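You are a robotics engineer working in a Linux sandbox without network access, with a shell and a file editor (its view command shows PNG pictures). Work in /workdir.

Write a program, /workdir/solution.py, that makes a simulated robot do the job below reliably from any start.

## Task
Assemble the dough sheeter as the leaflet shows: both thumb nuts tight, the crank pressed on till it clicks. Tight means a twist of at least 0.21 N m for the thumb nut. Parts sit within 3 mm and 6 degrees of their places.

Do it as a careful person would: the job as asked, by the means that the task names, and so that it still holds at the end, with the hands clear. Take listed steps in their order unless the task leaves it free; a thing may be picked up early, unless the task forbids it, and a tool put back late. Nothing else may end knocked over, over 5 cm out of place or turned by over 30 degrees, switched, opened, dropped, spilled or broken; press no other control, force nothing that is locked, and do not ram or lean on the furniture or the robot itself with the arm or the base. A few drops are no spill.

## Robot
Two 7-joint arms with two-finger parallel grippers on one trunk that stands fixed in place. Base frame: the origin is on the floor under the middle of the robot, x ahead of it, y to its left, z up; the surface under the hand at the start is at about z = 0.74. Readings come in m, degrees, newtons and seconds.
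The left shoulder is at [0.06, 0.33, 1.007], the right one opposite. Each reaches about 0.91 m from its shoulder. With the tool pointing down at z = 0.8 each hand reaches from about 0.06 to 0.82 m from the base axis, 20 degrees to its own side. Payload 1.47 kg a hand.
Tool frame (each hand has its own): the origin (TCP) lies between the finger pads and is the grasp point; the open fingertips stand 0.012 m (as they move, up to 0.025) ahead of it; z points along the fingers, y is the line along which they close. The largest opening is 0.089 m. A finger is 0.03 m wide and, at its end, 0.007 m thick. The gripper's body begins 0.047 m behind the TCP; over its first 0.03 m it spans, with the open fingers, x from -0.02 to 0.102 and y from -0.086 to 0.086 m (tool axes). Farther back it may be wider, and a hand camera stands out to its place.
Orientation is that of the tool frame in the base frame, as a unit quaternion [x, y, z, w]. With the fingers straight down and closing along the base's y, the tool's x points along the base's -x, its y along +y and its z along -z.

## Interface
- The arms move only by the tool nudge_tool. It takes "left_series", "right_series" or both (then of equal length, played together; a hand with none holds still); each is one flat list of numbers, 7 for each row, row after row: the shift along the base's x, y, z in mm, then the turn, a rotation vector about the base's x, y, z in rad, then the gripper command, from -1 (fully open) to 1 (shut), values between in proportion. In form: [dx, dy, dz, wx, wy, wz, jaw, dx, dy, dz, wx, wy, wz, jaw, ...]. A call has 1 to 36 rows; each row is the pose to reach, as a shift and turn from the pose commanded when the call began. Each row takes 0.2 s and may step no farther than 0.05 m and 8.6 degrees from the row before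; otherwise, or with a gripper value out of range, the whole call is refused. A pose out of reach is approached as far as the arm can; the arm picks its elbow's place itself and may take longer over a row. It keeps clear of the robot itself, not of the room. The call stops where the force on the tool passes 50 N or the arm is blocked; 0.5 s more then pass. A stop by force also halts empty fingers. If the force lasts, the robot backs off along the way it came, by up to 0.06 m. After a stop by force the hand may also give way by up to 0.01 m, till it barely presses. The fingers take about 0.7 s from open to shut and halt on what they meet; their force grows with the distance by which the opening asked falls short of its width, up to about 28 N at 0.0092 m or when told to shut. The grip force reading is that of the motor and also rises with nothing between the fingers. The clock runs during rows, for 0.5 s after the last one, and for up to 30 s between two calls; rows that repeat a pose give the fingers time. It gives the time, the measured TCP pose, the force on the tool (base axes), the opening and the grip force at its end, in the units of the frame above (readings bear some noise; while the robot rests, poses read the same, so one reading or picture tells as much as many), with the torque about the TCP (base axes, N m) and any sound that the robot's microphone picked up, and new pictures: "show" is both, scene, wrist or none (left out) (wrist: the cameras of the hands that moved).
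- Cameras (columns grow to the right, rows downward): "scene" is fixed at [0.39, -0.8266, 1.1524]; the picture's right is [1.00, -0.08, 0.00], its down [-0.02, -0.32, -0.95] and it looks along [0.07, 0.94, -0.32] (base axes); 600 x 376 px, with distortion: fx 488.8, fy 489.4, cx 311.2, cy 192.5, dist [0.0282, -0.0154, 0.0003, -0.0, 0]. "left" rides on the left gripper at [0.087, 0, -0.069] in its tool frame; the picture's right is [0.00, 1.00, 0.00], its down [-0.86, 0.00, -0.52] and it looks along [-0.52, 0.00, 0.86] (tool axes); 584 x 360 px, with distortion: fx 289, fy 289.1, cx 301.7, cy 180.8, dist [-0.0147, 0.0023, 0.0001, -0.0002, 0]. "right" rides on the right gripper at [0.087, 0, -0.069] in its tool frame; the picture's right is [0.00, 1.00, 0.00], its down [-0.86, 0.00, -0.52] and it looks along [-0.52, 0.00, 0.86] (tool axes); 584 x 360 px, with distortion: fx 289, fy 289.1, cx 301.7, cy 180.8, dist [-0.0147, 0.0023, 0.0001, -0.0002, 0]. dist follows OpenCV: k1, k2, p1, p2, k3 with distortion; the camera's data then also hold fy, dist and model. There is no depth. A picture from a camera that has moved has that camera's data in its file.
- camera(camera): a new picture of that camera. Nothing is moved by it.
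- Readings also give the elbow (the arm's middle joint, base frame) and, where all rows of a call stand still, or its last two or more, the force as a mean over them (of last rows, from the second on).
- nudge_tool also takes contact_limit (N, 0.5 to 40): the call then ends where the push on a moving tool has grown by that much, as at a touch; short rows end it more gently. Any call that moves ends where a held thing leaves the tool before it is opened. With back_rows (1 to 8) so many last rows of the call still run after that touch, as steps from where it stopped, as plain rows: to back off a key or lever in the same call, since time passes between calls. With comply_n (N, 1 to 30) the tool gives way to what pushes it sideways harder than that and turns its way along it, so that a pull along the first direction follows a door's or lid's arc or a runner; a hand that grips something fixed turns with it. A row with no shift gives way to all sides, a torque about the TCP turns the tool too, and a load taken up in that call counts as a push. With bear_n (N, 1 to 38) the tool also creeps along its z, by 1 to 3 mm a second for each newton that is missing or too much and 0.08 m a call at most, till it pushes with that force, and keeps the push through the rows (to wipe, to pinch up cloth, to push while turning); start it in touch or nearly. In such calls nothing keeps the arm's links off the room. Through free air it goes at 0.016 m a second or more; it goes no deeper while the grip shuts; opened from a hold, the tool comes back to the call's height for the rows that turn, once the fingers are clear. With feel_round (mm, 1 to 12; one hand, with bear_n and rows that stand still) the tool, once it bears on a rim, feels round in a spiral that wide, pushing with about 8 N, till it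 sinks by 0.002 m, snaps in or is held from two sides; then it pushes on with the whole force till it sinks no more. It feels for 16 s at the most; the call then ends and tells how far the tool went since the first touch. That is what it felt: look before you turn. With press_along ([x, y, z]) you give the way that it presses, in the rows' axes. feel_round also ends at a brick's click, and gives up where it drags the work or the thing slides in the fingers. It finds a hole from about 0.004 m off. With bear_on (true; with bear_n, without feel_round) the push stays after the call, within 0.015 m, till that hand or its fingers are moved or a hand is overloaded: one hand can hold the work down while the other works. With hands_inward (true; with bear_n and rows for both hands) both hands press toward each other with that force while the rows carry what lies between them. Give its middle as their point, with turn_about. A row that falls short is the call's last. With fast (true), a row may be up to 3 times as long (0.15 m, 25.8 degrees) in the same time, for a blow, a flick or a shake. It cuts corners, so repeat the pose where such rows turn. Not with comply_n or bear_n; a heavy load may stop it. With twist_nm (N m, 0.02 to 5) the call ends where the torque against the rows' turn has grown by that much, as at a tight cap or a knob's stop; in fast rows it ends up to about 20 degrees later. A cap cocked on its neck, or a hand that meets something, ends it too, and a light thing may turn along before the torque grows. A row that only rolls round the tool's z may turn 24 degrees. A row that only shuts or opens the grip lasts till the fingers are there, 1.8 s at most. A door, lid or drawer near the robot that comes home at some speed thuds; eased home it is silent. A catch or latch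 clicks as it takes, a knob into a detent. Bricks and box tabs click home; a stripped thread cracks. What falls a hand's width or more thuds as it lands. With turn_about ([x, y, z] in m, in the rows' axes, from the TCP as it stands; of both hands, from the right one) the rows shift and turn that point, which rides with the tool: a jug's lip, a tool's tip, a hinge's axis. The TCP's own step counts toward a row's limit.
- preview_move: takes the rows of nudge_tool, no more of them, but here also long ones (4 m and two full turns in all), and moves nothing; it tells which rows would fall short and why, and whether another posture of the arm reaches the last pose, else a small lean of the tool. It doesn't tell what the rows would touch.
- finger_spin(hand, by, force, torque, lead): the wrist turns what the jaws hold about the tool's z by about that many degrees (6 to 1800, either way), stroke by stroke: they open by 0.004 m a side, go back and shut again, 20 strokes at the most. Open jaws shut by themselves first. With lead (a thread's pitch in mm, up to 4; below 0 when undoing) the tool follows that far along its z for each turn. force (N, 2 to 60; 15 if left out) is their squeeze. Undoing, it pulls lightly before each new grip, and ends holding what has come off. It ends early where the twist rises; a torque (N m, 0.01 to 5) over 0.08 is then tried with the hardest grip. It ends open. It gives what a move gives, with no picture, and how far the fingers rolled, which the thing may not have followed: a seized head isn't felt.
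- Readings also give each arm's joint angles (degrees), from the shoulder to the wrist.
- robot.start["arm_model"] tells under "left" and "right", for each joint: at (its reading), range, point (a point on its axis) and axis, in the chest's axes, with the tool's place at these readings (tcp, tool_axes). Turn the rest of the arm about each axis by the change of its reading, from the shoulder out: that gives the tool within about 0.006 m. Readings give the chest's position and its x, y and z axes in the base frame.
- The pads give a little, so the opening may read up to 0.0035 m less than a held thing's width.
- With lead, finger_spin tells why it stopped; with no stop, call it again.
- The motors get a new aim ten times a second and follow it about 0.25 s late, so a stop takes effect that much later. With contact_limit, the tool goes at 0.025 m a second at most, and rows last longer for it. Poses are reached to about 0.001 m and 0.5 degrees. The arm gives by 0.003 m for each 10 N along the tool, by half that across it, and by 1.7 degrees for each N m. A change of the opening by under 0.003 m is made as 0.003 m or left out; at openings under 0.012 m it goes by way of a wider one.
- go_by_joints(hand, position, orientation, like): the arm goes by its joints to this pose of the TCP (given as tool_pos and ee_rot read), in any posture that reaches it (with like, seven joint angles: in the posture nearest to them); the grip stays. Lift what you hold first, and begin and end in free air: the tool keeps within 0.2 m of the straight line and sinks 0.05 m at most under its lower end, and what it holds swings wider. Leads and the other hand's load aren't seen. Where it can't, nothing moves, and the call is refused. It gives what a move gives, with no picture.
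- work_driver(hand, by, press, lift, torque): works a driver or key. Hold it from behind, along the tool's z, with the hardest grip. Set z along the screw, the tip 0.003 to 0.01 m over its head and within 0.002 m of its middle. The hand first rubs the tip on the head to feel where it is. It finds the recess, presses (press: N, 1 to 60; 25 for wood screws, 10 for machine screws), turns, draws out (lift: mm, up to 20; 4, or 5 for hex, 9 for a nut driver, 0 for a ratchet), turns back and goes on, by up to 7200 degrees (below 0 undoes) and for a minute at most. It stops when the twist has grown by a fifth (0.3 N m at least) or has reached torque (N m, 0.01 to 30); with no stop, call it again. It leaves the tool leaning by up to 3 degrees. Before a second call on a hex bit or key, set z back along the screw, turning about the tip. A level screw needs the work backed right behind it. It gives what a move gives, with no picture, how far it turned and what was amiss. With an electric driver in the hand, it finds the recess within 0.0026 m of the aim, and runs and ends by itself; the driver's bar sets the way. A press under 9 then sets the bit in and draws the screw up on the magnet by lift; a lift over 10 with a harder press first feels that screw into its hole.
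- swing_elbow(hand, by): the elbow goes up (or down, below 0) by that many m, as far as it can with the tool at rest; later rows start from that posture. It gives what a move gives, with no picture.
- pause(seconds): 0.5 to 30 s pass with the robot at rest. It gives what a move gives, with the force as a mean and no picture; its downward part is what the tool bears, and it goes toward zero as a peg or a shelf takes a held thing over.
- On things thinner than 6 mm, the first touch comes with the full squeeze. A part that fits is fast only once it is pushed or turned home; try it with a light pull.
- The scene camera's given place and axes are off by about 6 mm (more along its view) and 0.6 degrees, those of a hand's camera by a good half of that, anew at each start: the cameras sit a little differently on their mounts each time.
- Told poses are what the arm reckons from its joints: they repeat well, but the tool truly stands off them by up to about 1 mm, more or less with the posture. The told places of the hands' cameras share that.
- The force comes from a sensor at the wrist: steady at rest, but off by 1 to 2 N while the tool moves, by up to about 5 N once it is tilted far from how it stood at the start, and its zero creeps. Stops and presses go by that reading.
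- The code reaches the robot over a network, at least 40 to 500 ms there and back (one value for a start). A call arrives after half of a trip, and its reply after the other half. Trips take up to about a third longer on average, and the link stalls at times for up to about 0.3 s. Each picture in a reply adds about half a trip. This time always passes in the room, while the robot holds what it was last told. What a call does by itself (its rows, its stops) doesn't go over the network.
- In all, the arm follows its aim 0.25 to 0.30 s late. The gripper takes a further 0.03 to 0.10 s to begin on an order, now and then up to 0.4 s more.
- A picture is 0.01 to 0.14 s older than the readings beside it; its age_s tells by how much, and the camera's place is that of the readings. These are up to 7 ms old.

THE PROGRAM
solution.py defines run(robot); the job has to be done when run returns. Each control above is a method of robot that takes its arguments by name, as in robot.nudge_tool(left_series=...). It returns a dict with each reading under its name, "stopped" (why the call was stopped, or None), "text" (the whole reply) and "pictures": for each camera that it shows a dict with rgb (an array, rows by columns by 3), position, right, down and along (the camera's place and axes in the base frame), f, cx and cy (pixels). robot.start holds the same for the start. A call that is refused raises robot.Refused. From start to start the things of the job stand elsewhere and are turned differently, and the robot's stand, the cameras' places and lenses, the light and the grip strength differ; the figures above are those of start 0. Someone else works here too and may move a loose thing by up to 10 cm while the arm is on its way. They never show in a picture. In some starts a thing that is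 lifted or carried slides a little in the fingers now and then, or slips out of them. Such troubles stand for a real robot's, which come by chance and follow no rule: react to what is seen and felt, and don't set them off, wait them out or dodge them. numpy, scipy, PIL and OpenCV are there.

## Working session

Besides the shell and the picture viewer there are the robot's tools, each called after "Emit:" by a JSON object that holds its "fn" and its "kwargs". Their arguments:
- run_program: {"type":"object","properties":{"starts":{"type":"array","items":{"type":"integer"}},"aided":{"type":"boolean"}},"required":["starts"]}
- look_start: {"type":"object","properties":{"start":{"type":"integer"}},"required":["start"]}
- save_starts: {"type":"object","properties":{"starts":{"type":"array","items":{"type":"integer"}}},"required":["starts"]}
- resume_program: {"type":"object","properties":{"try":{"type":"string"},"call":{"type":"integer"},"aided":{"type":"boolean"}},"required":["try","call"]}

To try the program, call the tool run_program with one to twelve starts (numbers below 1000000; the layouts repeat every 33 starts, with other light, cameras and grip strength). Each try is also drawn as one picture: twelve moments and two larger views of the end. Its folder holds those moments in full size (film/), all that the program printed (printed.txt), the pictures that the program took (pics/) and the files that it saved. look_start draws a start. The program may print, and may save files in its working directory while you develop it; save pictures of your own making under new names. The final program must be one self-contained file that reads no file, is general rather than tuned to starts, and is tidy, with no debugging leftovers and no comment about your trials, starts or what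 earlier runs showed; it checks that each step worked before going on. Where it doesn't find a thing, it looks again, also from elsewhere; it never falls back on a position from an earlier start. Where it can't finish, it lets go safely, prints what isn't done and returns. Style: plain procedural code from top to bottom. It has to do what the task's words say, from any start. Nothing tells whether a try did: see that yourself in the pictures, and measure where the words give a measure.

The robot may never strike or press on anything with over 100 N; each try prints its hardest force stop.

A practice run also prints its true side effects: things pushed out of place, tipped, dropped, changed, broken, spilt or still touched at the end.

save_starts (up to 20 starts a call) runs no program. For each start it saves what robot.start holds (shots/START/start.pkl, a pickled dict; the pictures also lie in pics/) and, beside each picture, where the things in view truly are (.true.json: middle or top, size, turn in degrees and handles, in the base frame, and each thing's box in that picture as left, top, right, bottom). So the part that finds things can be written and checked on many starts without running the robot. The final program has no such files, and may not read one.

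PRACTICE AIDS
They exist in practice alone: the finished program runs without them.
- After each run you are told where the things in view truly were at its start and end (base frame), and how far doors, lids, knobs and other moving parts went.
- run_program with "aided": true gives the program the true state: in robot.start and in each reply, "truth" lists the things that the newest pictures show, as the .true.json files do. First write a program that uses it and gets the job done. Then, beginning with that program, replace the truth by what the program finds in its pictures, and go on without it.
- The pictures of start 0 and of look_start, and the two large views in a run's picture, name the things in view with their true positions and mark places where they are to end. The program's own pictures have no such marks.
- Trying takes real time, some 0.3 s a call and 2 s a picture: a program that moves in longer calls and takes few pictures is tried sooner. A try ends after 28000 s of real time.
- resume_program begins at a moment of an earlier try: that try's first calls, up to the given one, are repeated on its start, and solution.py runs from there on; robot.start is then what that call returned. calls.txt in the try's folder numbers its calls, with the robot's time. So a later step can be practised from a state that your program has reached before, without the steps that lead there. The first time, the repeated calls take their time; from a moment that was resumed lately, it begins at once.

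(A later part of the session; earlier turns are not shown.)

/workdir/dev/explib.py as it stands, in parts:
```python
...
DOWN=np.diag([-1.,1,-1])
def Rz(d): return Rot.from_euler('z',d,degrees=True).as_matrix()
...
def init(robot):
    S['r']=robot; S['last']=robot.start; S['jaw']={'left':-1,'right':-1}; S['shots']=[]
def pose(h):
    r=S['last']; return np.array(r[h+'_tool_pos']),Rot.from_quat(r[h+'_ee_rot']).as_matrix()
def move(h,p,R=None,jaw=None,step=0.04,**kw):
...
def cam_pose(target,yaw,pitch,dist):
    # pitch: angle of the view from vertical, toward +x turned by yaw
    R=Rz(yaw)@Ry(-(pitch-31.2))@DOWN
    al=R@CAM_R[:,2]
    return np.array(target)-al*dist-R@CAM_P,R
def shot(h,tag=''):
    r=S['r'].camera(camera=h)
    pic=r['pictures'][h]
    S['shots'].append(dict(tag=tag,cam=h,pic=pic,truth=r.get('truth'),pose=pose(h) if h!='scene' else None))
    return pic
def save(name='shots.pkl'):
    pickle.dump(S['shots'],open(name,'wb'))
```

View /workdir/tmp/l.png

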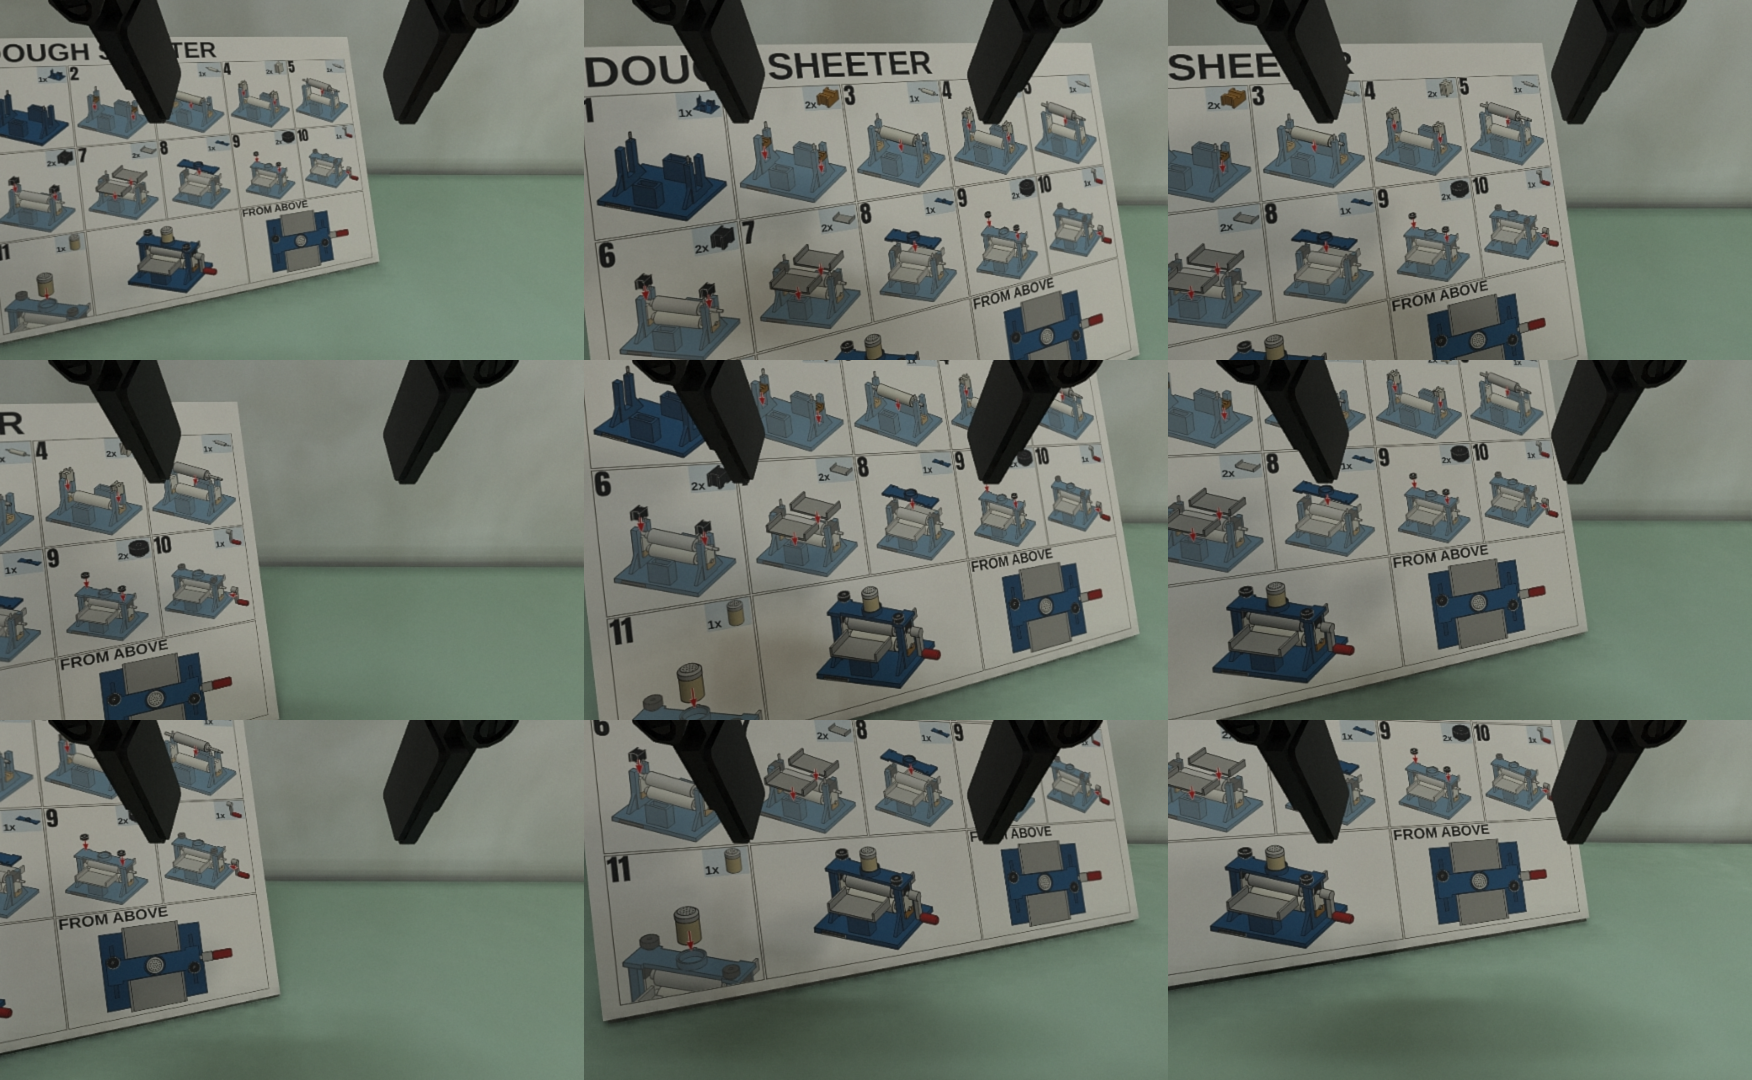

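```bash
cd /workdir; cat >> dev/explib.py <<'E'
def yaw_of(R):
    y=R[:,1]; a=np.degrees(np.arctan2(-y[0],y[1]))
    return a-360 if a>25 else a
def goto(h,p,R,safe=None,**kw):
    # turns about z by the side that the wrist allows
    p0,R0=pose(h)
    dy=yaw_of(R)-yaw_of(R0)
    n=int(np.ceil(abs(dy)/170))
    if safe is not None and np.linalg.norm(p0[:2]-p[:2])+abs(dy)/500>0.05:
        move(h,[p0[0],p0[1],max(p0[2],safe)],R0)
        if n>1:
            q=(p0+p)/2
            move(h,[q[0],q[1],max(p[2],safe)],Rz(yaw_of(R0)+dy/2)@DOWN)
        move(h,[p[0],p[1],max(p[2],safe)],R)
    return move(h,p,R,**kw)
def view(h,c,yaw,pitch,dist,tag,safe=0.97):
    p,R=cam_pose(c,yaw,pitch,dist)
    goto(h,p,R,safe); return shot(h,tag)
E
cat > dev/e2.py <<'E'
def run(robot):
    init(robot)
    print(robot.preview_move(right_series=[100,0,0,0,0,-1,-1, 100,0,0,0,0,-2,-1, 100,0,0,0,0,-4,-1,  700,0,0,0,0,-4,-1]))
    move('left',[0.35,0.45,1.1])
    Q=Rz(16)
    c=np.array([0.761,0.073,0.873])+Q@[-0.027,0,0]
    up=Q@np.array([0.454,0,0.891]); sd=Q@[0,1,0]
    for v,us in ((0.07,(0.14,0.05,-0.05,-0.14)),(-0.01,(-0.14,-0.05,0.05,0.14)),(-0.085,(0.13,0,-0.13))):
        for u in us:
            p,R=cam_pose(c+up*v+sd*u,16,50,0.15)
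            move('right',p,R); shot('right','leaf')
    move('right',[0.5,0,1.05],DOWN)
    F=np.array([0.425,0.08,0.80])
    view('right',F,0,0,0.30,'frame')
    view('right',F,0,31,0.27,'frame',1.0)
    view('right',F+[0,0,0.02],0,50,0.24,'frame',1.0)
    view('right',F+[0,-0.08,0.06],0,5,0.19,'frame',1.0)
    view('right',F+[0,0.08,0.06],0,5,0.19,'frame',1.0)
    view('right',F+[0,-0.08,0.06],0,40,0.19,'frame',1.0)
    view('right',F+[0,0.08,0.06],0,40,0.19,'frame',1.0)
    for nm,c in (('crank',[0.303,-0.105,0.763]),('nut',[0.452,-0.083,0.76]),('bridge',[0.518,-0.22,0.77]),('plate',[0.425,-0.26,0.772]),('duster',[0.267,0.01,0.78])):
        view('right',np.array(c),0,5,0.19 if nm in('bridge','duster') else 0.165,nm,0.95)
        view('right',np.array(c),0,40,0.17 if nm!='duster' else 0.19,nm,0.95)
    view('right',np.array([0.518,-0.22,0.77]),0,65,0.18,'bridge')
    view('right',np.array([0.425,-0.26,0.772]),0,70,0.17,'plate')
    view('right',np.array([0.425,-0.26,0.772]),-270,60,0.17,'plate')
    view('right',np.array([0.518,-0.22,0.77]),-270,55,0.20,'bridge')
    view('right',np.array([0.303,-0.105,0.763]),-270,55,0.16,'crank')
    view('right',F+[0,-0.08,0.04],-270,60,0.2,'frame',1.0)
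    view('right',F+[0,-0.04,0.04],-270,31,0.24,'frame',1.0)
    view('right',F+[0,-0.08,0.04],-310,60,0.2,'frame',1.0)
    view('right',np.array([0.303,-0.105,0.763]),-180,40,0.17,'crank',1.0)
    view('right',np.array([0.303,-0.105,0.763]),-90,40,0.16,'crank',1.0)
    move('right',[0.4,-0.3,1.05])
    for nm,c in (('B',[0.298,0.392,0.761]),('M',[0.28,0.297,0.772]),('T',[0.376,0.273,0.765]),('T',[0.447,0.526,0.751])):
        for yaw,pitch in ((0,5),(-20,50),(-90,50),(-180,50)):
            if yaw==-20 and c[0]<0.3: pitch=35
            view('left',np.array(c),yaw,pitch,0.17,nm,0.93)
    for c in ([0.48,0.27,0.78],[0.48,0.44,0.78]):
        for yaw,pitch in ((0,5),(0,50),(-90,45)):
            view('left',np.array(c),yaw,pitch,0.18,'roll',1.0)
    save()
E
cat dev/explib.py dev/e2.py > solution.py
```

```text
(no output)
```

Emit:
{"fn": "run_program", "kwargs": {"starts": [0], "aided": true}}

```text
start 0: the program ran to its end; ended at 272 s after 217 calls; force stops 0; side effects: none; picture: runs/004_start0/film.png
truly, at the start (base frame, m): bottom bearing middle [0.298, 0.392, 0.761], turned -162.0 degrees; bottom bearing middle [0.295, 0.235, 0.761], turned 139.0 degrees; middle bearing middle [0.28, 0.297, 0.772], turned -145.0 degrees; middle bearing middle [0.229, 0.395, 0.76], turned 164.0 degrees; top bearing middle [0.376, 0.273, 0.765], turned -20.0 degrees; top bearing middle [0.447, 0.526, 0.751], turned 122.0 degrees; white roller middle [0.444, 0.36, 0.779], turned 0.0 degrees; steel roller middle [0.514, 0.349, 0.779], turned 0.0 degrees; feed plate middle [0.425, -0.26, 0.772], turned -90.0 degrees; feed plate middle [0.32, -0.26, 0.772], turned -90.0 degrees; top bridge middle [0.518, -0.22, 0.77], turned -90.0 degrees;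 flour duster middle [0.267, 0.01, 0.78], turned -123.0 degrees; thumb nut middle [0.452, -0.083, 0.76], turned -100.0 degrees; thumb nut middle [0.233, 0.106, 0.751], turned 110.0 degrees; crank handle middle [0.303, -0.105, 0.763], turned 0.0 degrees; sheeter frame middle [0.425, 0.08, 0.825], turned -90.0 degrees
truly, at the end (base frame, m): bottom bearing middle [0.298, 0.392, 0.761], turned -162.0 degrees; bottom bearing middle [0.295, 0.235, 0.761], turned 139.0 degrees; middle bearing middle [0.28, 0.297, 0.772], turned -145.0 degrees; middle bearing middle [0.229, 0.395, 0.76], turned 164.0 degrees; top bearing middle [0.376, 0.273, 0.765], turned -20.0 degrees; top bearing middle [0.447, 0.526, 0.751], turned 122.0 degrees; white roller middle [0.444, 0.36, 0.779], turned 0.0 degrees; steel roller middle [0.514, 0.349, 0.779], turned 0.0 degrees; feed plate middle [0.425, -0.26, 0.772], turned -90.0 degrees; feed plate middle [0.32, -0.26, 0.772], turned -90.0 degrees; top bridge middle [0.518, -0.22, 0.77], turned -90.0 degrees; flour duster middle [0.267, 0.01, 0.78], turned -123.0 degrees; thumb nut middle [0.452, -0.083, 0.76], turned -100.0 degrees; thumb nut middle [0.233, 0.106, 0.751], turned 110.0 degrees; crank handle middle [0.302, -0.105, 0.763], turned 0.0 degrees; sheeter frame middle [0.425, 0.08, 0.825], turned -90.0 degrees
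23 0.3975 1.    ] err [0.5 0.7 0.9] 0.43 None [-0.1, -0.1, -0.2] [-15.6, -7.2, 6.1, 119.2, 1.3, 67.9, 80.1] 0.089 239.2
move left [0.5119 0.27   1.    ] err [-0.7 -0.4  0. ] 0.22 None [-0.2, 0.1, 0.0] [40.7, 24.5, -44.3, 85.3, 15.0, 103.5, 175.2] 0.089 242.6
move left [0.5119 0.27   0.859 ] err [ 0.8  0.3 -0.2] 0.33 None [0.0, 0.3, 0.0] [39.8, 31.9, -40.8, 99.1, 19.7, 84.2, 171.9] 0.089 244.0
move left [0.5127 0.2703 1.    ] err [-0.6 -0.4  0.2] 0.25 None [-0.2, 0.0, -0.3] [39.8, 24.2, -43.1, 85.2, 14.6, 103.3, 175.5] 0.089 245.5
move left [0.4467 0.27   1.    ] err [ 0.3  0.6 -0.7] 0.38 None [0.2, -0.1, -0.2] [134.1, 46.1, -133.2, 143.2, 40.5, 57.2, 157.6] 0.089 247.4
move left [0.4467 0.27   0.8584] err [-0.5 -0.5 -0. ] 0.56 None [0.0, 0.1, 0.0] [128.7, 30.0, -111.7, 154.7, 52.0, 28.0, 153.2] 0.089 248.8
move left [0.4462 0.2695 1.    ] err [0.5 0.1 0.7] 0.28 None [0.2, -0.4, -0.3] [133.9, 46.4, -132.9, 142.8, 40.0, 57.9, 158.0] 0.089 250.3
move left [0.48   0.2963 1.    ] err [ 0.   0.5 -0.4] 0.3 None [0.2, -0.1, 0.1] [139.6, 12.4, -145.0, 122.7, 22.0, 70.6, 76.1] 0.089 253.3
move left [0.48   0.2963 0.861 ] err [ 0.  -1.1  0.6] 0.46 None [-0.2, 0.0, 0.3] [134.3, -0.6, -135.1, 135.8, 18.8, 45.8, 75.9] 0.089 254.8
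move left [0.48   0.2952 1.    ] err [-0.1  1.2 -1. ] 0.36 None [-0.2, 0.0, -0.5] [138.4, 12.8, -143.9, 122.9, 22.5, 70.5, 75.9] 0.089 256.2
move left [0.5119 0.44   1.    ] err [0.4 0.3 0.6] 0.45 None [0.3, -0.2, 0.3] [147.1, -22.3, -152.2, 83.6, -12.5, 102.5, 175.5] 0.089 259.4
move left [0.5119 0.44   0.859 ] err [-0.5 -0.1  0.2] 0.31 None [-0.1, 0.1, 0.2] [156.2, -27.4, -164.9, 97.9, -11.0, 82.1, 175.2] 0.089 260.9
move left [0.5114 0.4399 1.    ] err [-0.2 -0.5 -0.4] 0.03 None [-0.2, 0.0, -0.6] [149.7, -22.2, -155.3, 83.4, -11.7, 102.8, 174.9] 0.089 262.4
move left [0.4467 0.44   1.    ] err [-0.  -0.3  0.1] 0.28 None [-0.1, -0.1, 0.0] [129.1, 31.1, -151.3, 141.9, 28.4, 51.5, 141.2] 0.089 264.2
move left [0.4467 0.44   0.8584] err [0.3 0.  0.3] 0.18 None [-0.1, -0.4, 0.1] [130.6, 13.4, -144.4, 154.5, 34.8, 21.3, 135.7] 0.089 265.6
move left [0.447 0.44  1.   ] err [-0.7  0.  -0.5] 0.16 None [0.3, -0.4, -0.3] [129.1, 31.4, -151.3, 142.4, 28.6, 51.0, 141.0] 0.089 267.1
move left [0.48   0.4663 1.    ] err [1.2 0.9 0.4] 0.2 None [-0.3, -0.1, 0.0] [121.5, 2.4, -146.5, 113.4, 14.3, 75.1, 60.5] 0.089 270.1
move left [0.48   0.4663 0.861 ] err [ 0.1 -1.1 -0.3] 0.31 None [-0.2, 0.1, -0.1] [125.5, -8.2, -148.1, 126.9, 10.7, 52.1, 60.5] 0.089 271.5
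```

```bash
cd /workdir; head -c 1500 runs/004_start0/printed.txt; cat > dev/mont.py <<'E'
import pickle,sys,cv2,numpy as np
def mont(shots,idx,out,cols=3,scale=1.0,crop=None,gain=1.3):
    ims=[]
    for i in idx:
        im=shots[i]['pic']['rgb'][:,:,::-1]
        if crop: im=im[crop[1]:crop[3],crop[0]:crop[2]]
        im=cv2.resize(im[::-1,::-1],None,fx=scale,fy=scale,interpolation=cv2.INTER_CUBIC)
        im=(255*(np.clip(im/255.*gain,0,1))**0.8).astype(np.uint8)
        cv2.putText(im,str(i),(5,25),0,.8,(0,0,255),2)
        ims.append(im)
    while len(ims)%cols: ims.append(np.zeros_like(ims[0]))
    cv2.imwrite(out,np.vstack([np.hstack(ims[i:i+cols]) for i in range(0,len(ims),cols)]))
E
python3 - <<'E'
import sys; sys.path.insert(0,'dev')
from mont import *
s=pickle.load(open('runs/004_start0/shots.pkl','rb'))
print([(i,x['tag']) for i,x in enumerate(s)])
mont(s,range(11),'tmp/l.png',cols=3,scale=2,crop=(150,60,450,290))
E
```

```text
{'stopped': None, 'text': 'right hand would fall short: row 4 (row 4: the arm is stretched; short by 0.551 m and 0.0 degrees; no clear posture reaches the last pose from here)', 'right hand would fall short': 'row 4 (row 4: the arm is stretched; short by 0.551 m and 0.0 degrees; no clear posture reaches the last pose from here)', 'truth': [{'name': 'bottom bearing', 'centre': [0.298, 0.392, 0.761], 'size': [0.023, 0.034, 0.018], 'yaw': -162.0, 'tilt': 0, 'foot_top_z': [0.752, 0.77]}, {'name': 'bottom bearing', 'centre': [0.295, 0.235, 0.761], 'size': [0.023, 0.034, 0.018], 'yaw': 139.0, 'tilt': 0, 'foot_top_z': [0.752, 0.77]}, {'name': 'middle bearing', 'centre': [0.28, 0.297, 0.772], 'size': [0.023, 0.034, 0.04], 'yaw': -145.0, 'tilt': 0, 'foot_top_z': [0.752, 0.792]}, {'name': 'middle bearing', 'centre': [0.229, 0.395, 0.76], 'size':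 [0.023, 0.034, 0.04], 'yaw': 164.0, 'tilt': 0, 'foot_top_z': [0.74, 0.78]}, {'name': 'top bearing', 'centre': [0.376, 0.273, 0.765], 'size': [0.023, 0.034, 0.025], 'yaw': -20.0, 'tilt': 0, 'foot_top_z': [0.752, 0.777]}, {'name': 'top bearing', 'centre': [0.447, 0.526, 0.751], 'size': [0.023, 0.034, 0.025], 'yaw': 122.0, 'tilt': 90, 'foot_top_z': [0.74, 0.763]}, {'name': 'white roller', 'centre': [0.444, 0.36, 0.779], 'size': [0.036, 0.036, 0.2], 'yaw': 0.0, 'tilt': 90, 'foot_top_z': [0.758, 0.8]}, {'name': 'steel roller', 'centre': [0.514, 0.349, 0.779], 'size': [0.036, 0.036, 0.222], 'yaw': 0.0, 'tilt': 90, 'foot_top_z': [0.758, 0.8]}, {'name'[(0, 'leaf'), (1, 'leaf'), (2, 'leaf'), (3, 'leaf'), (4, 'leaf'), (5, 'leaf'), (6, 'leaf'), (7, 'leaf'), (8, 'leaf'), (9, 'leaf'), (10, 'leaf'), (11, 'frame'), (12, 'frame'), (13, 'frame'), (14, 'frame'), (15, 'frame'), (16, 'frame'), (17, 'frame'), (18, 'crank'), (19, 'crank'), (20, 'nut'), (21, 'nut'), (22, 'bridge'), (23, 'bridge'), (24, 'plate'), (25, 'plate'), (26, 'duster'), (27, 'duster'), (28, 'bridge'), (29, 'plate'), (30, 'plate'), (31, 'bridge'), (32, 'crank'), (33, 'frame'), (34, 'frame'), (35, 'frame'), (36, 'crank'), (37, 'crank'), (38, 'B'), (39, 'B'), (40, 'B'), (41, 'B'), (42, 'M'), (43, 'M'), (44, 'M'), (45, 'M'), (46, 'T'), (47, 'T'), (48, 'T'), (49, 'T'), (50, 'T'), (51, 'T'), (52, 'T'), (53, 'T'), (54, 'roll'), (55, 'roll'), (56, 'roll'), (57, 'roll'), (58, 'roll'), (59, 'roll')]
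```

View /workdir/tmp/l.png

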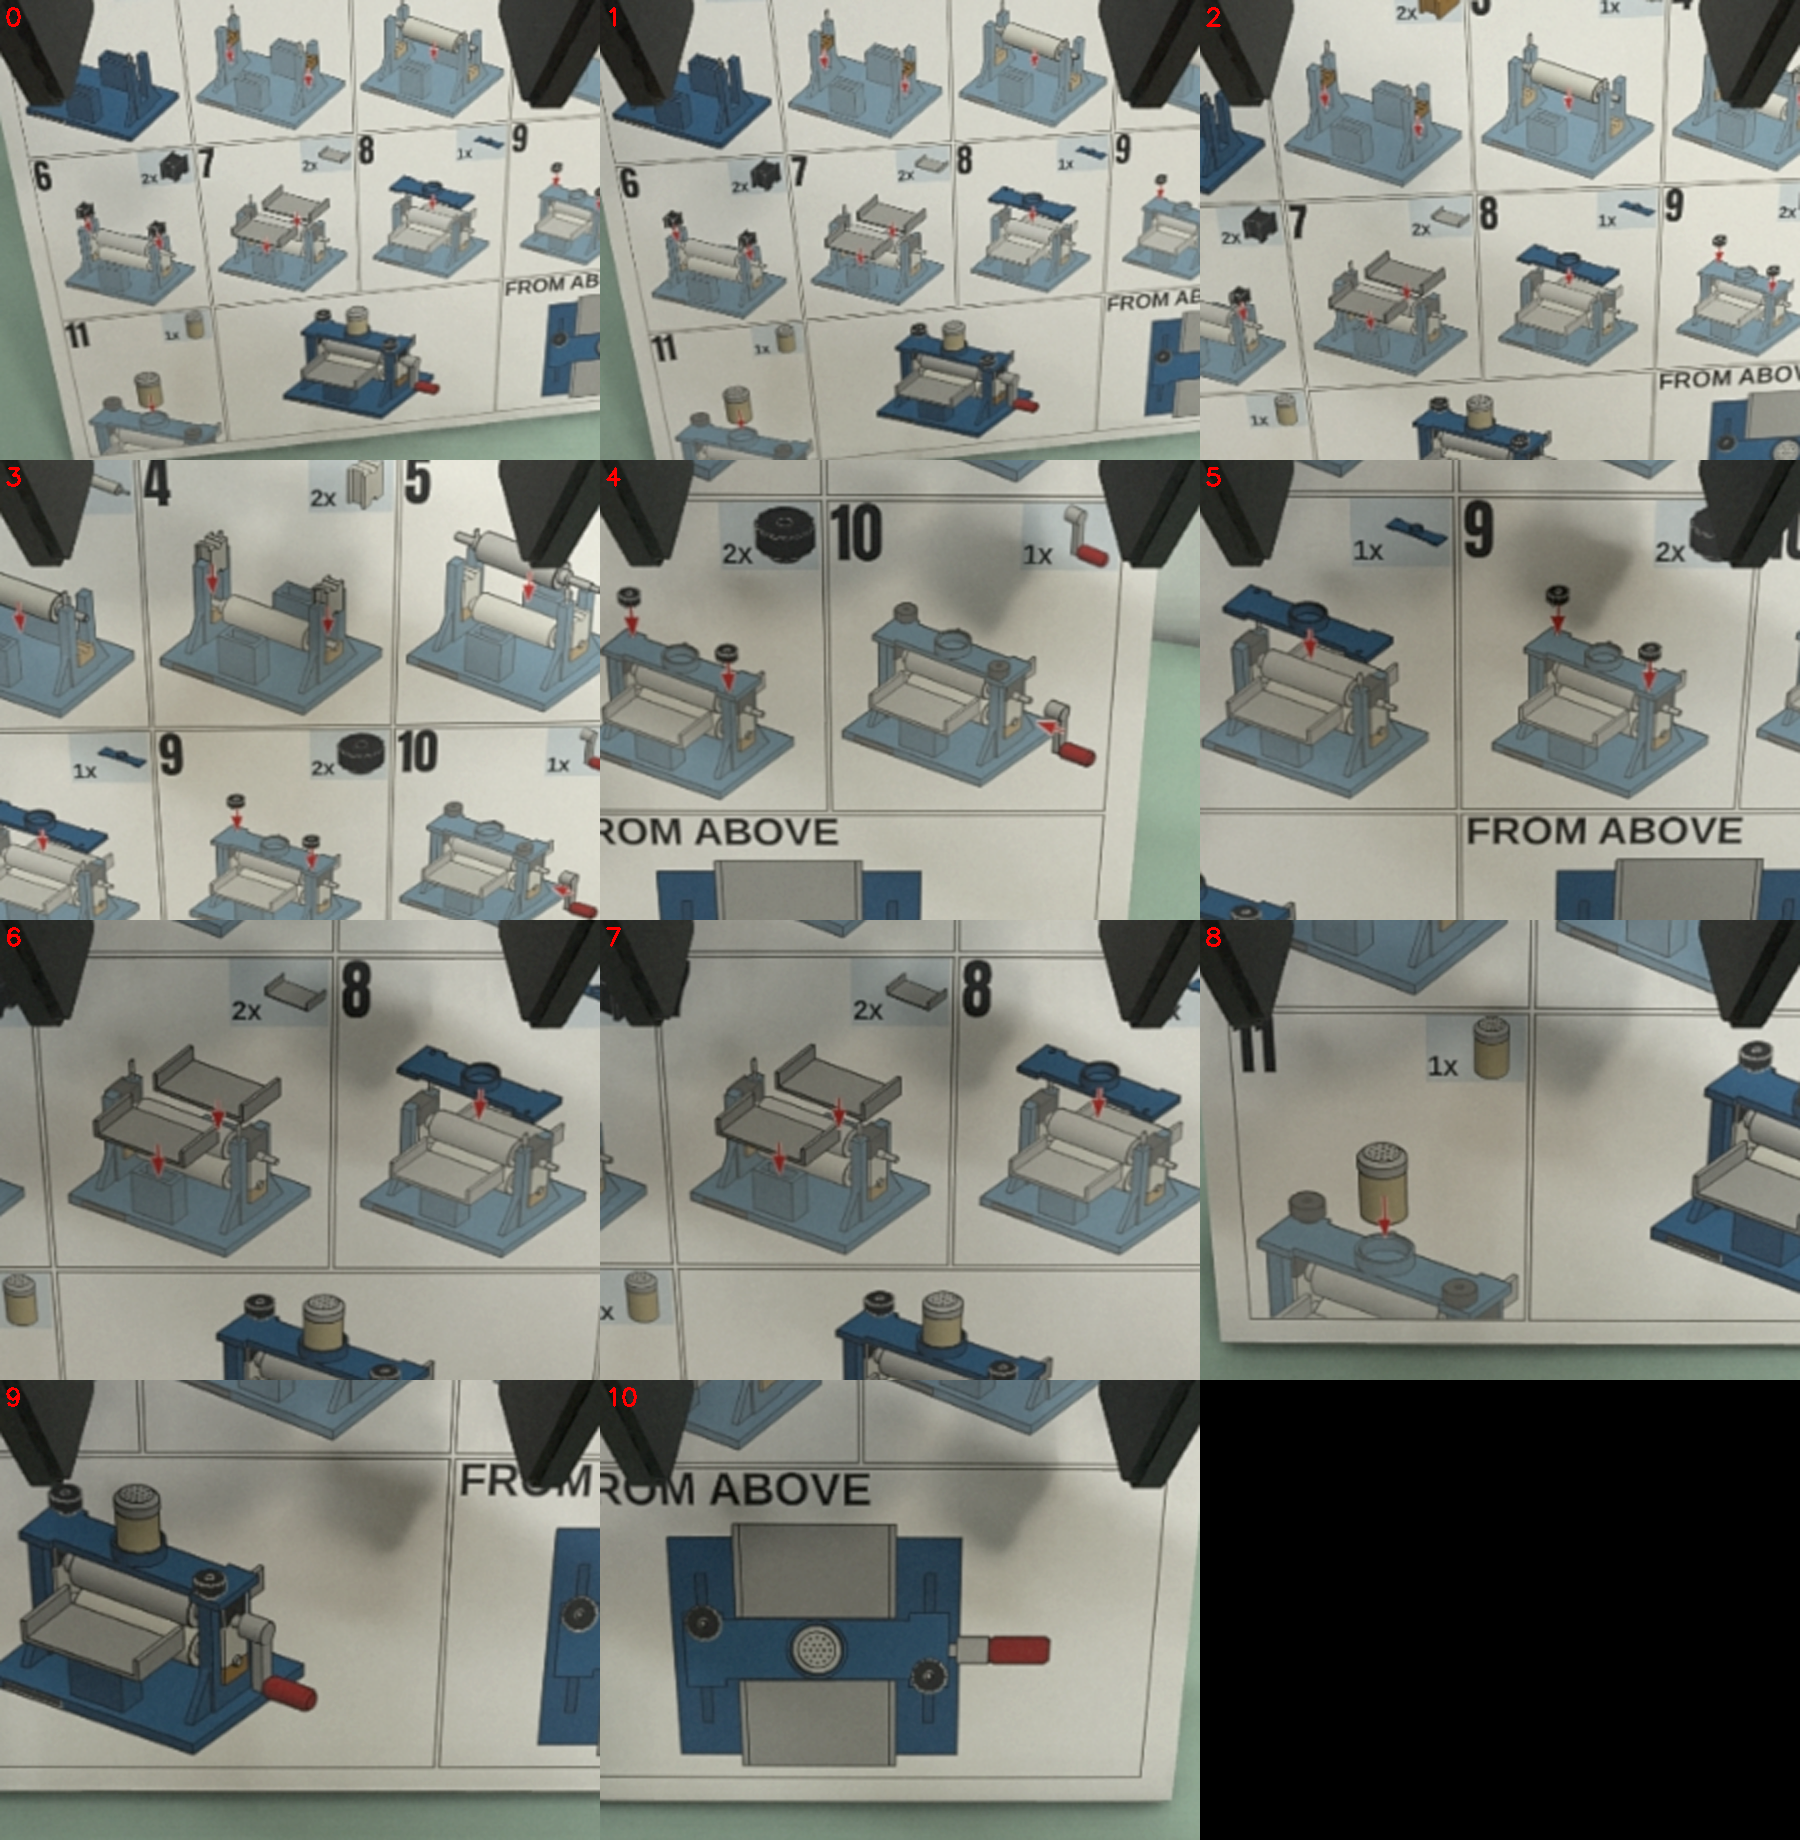

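```bash
cd /workdir; python3 - <<'E'
import sys; sys.path.insert(0,'dev')
from mont import *
s=pickle.load(open('runs/004_start0/shots.pkl','rb'))
mont(s,[11,12,13,14,15,16,17,33,35],'tmp/l.png',cols=3,scale=1.25,crop=(60,0,540,360),gain=1.5)
mont(s,[18,19,32,36,37,20,21,26,27],'tmp/l2.png',cols=3,scale=2.5,crop=(190,90,420,270))
E
```

```text
(no output)
```

View /workdir/tmp/l.png

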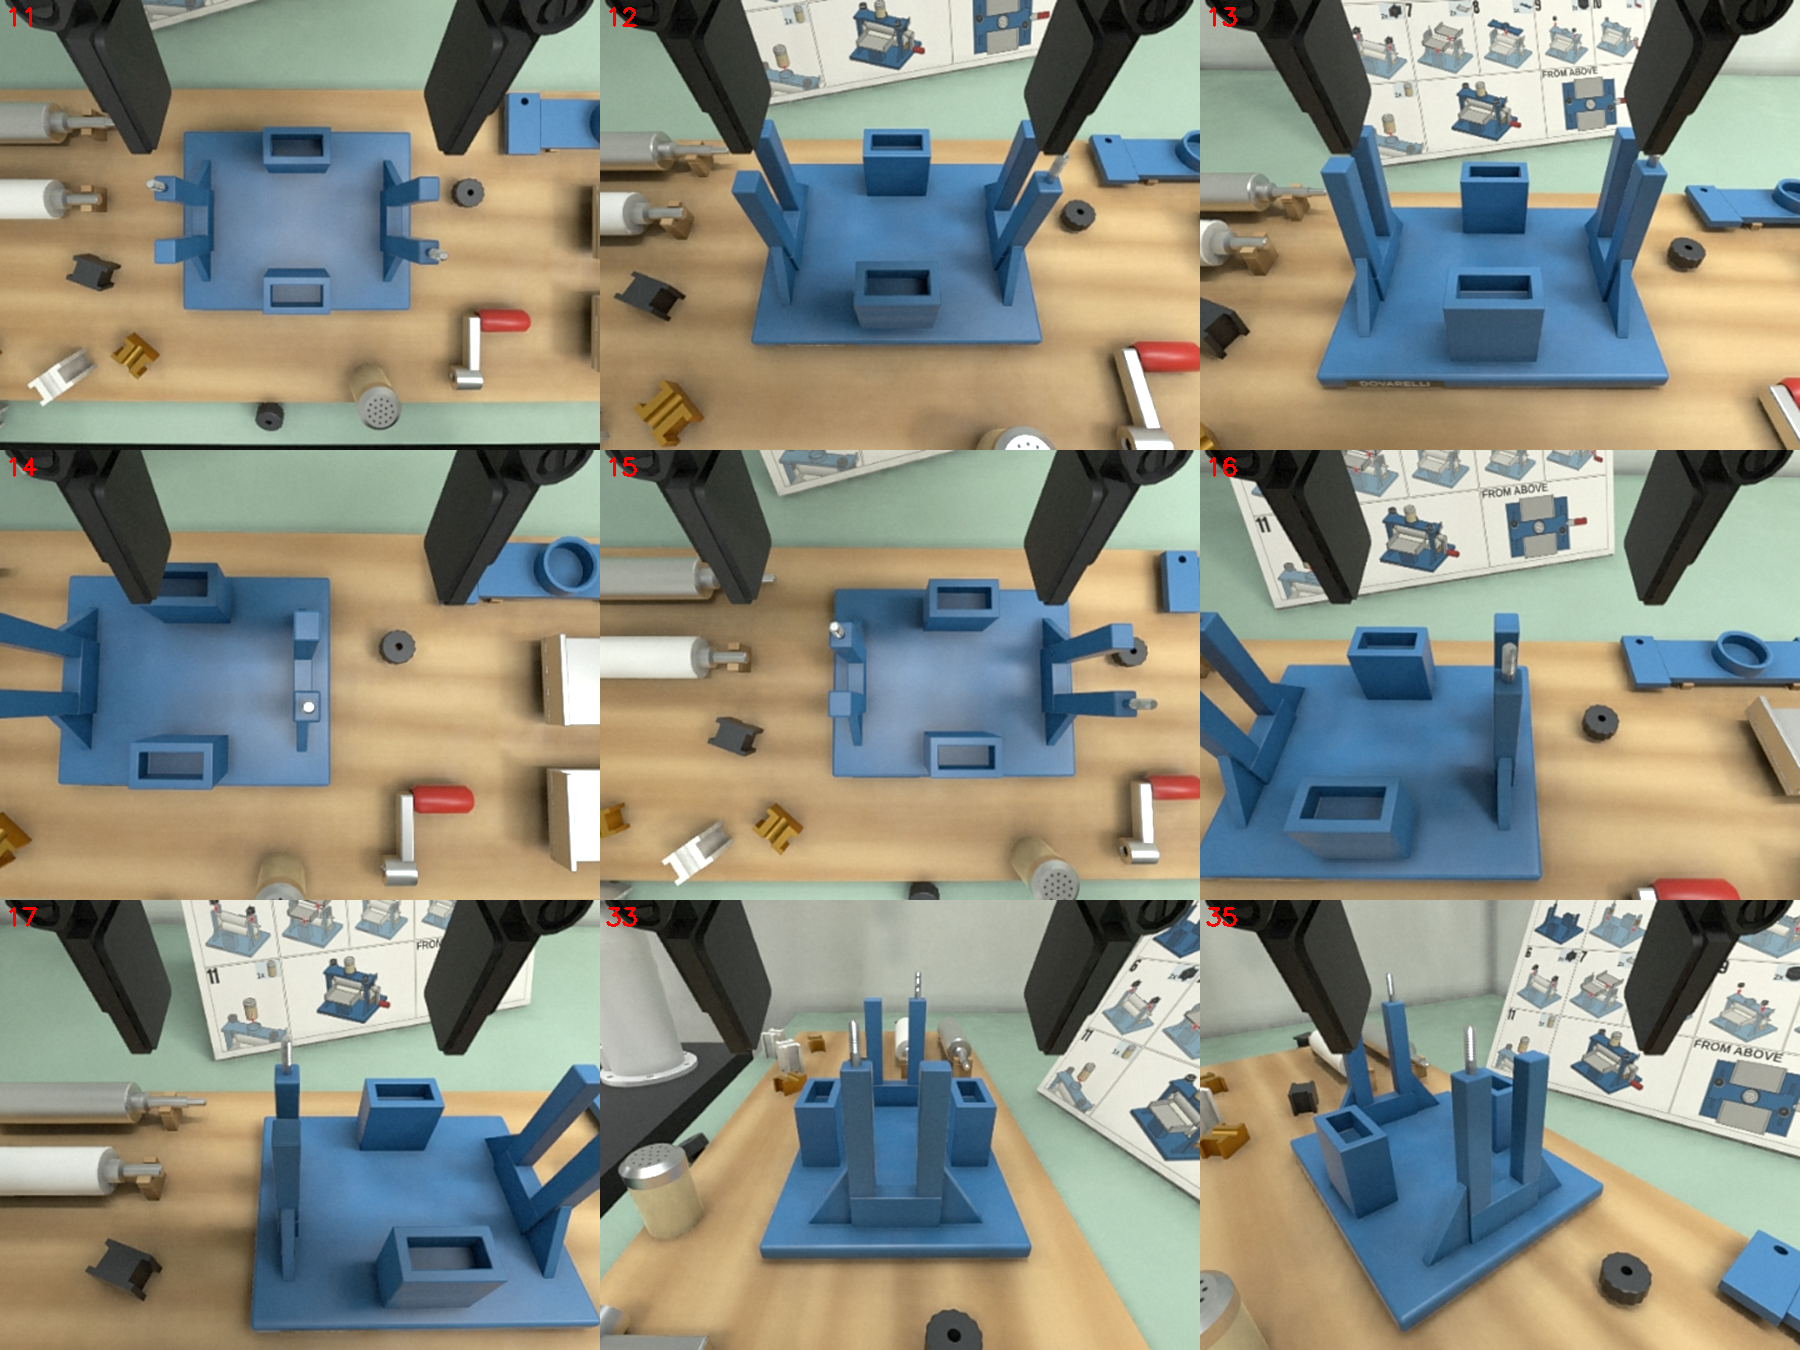

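View /workdir/tmp/l2.png

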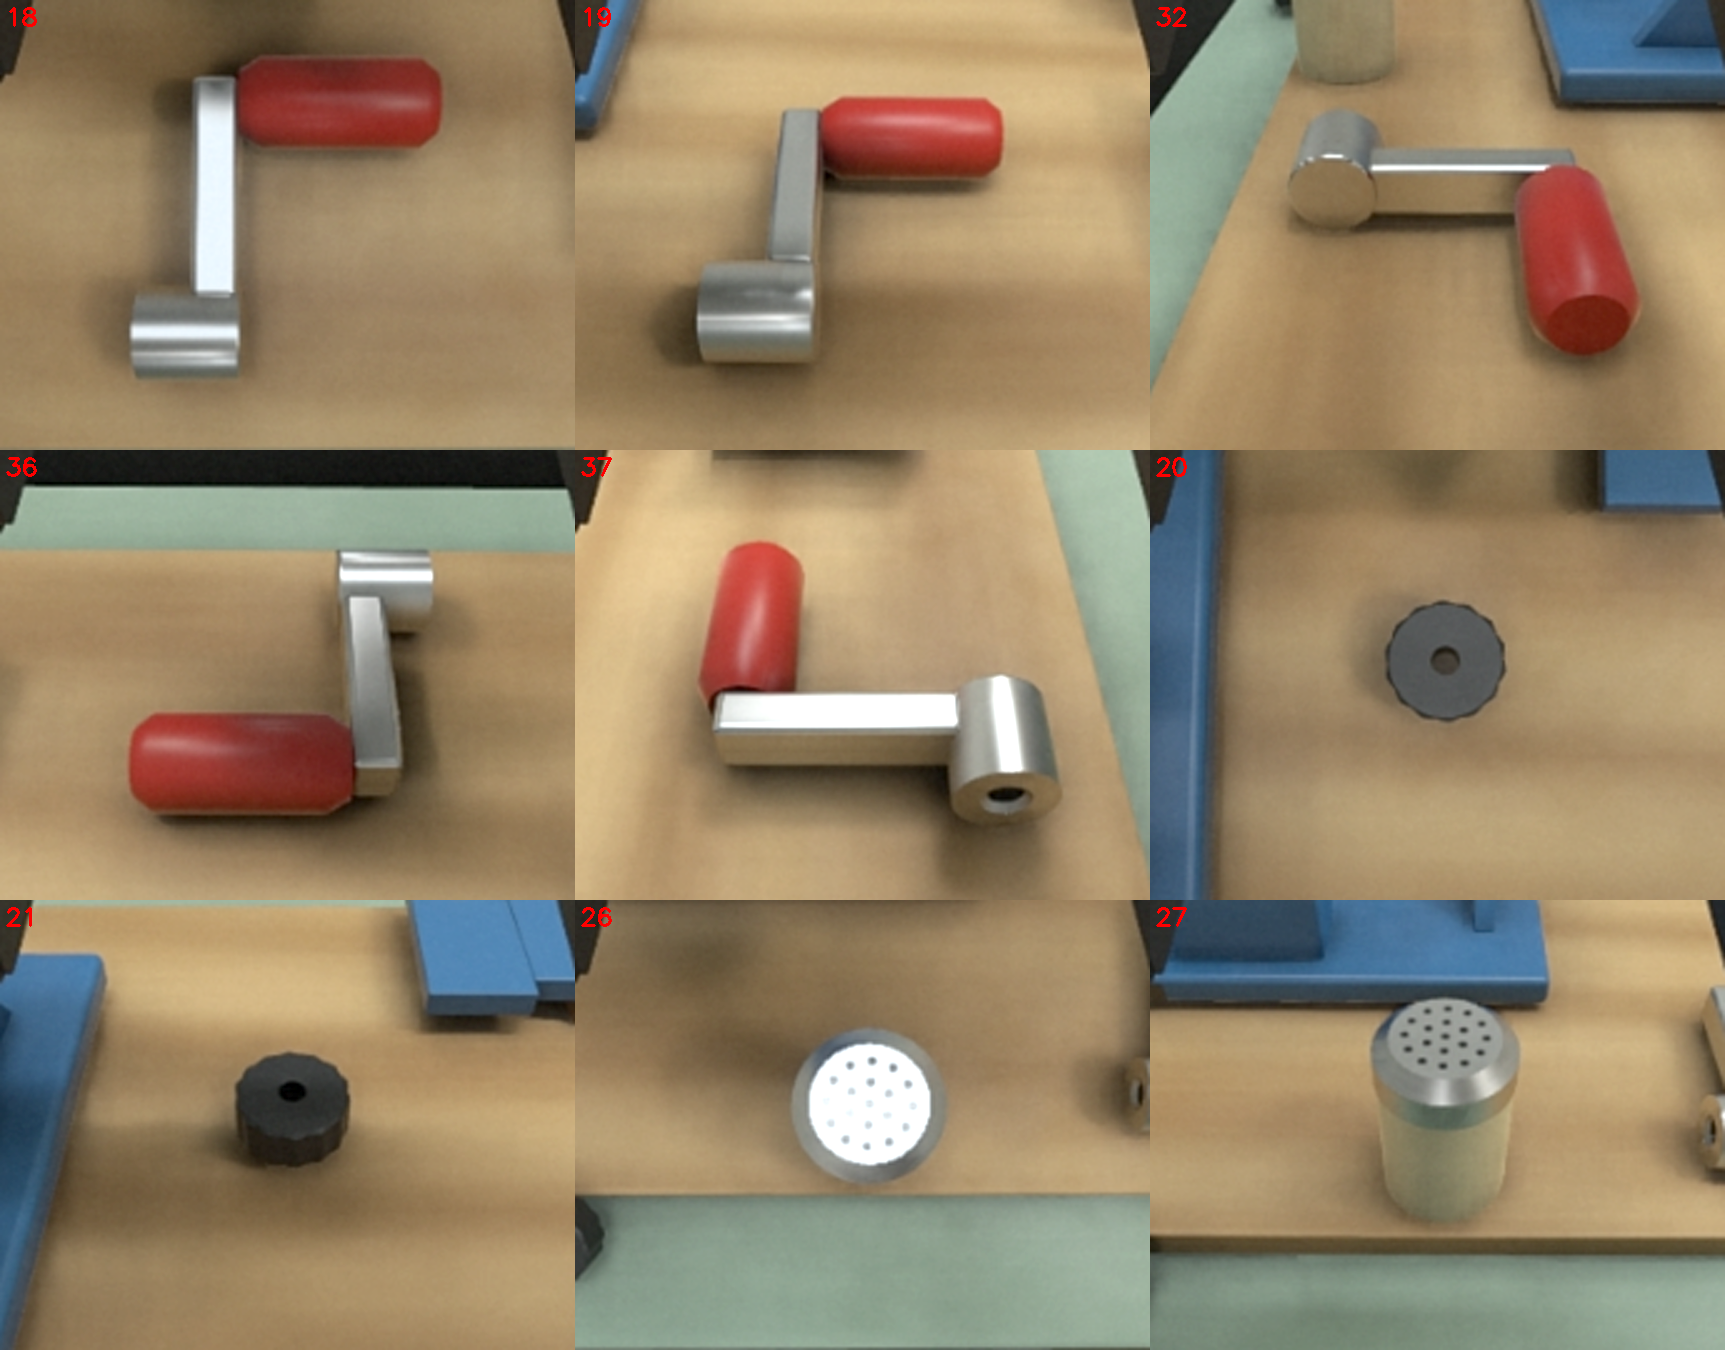

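```bash
cd /workdir; python3 - <<'E'
import sys; sys.path.insert(0,'dev')
from mont import *
s=pickle.load(open('runs/004_start0/shots.pkl','rb'))
mont(s,range(38,54),'tmp/l.png',cols=4,scale=3.5,crop=(242,125,362,235),gain=1.1)
mont(s,[22,23,28,31,24,25,29,30,54,55,56,57],'tmp/l2.png',cols=3,scale=1.4,crop=(100,50,510,300))
E
```

```text
(no output)
```

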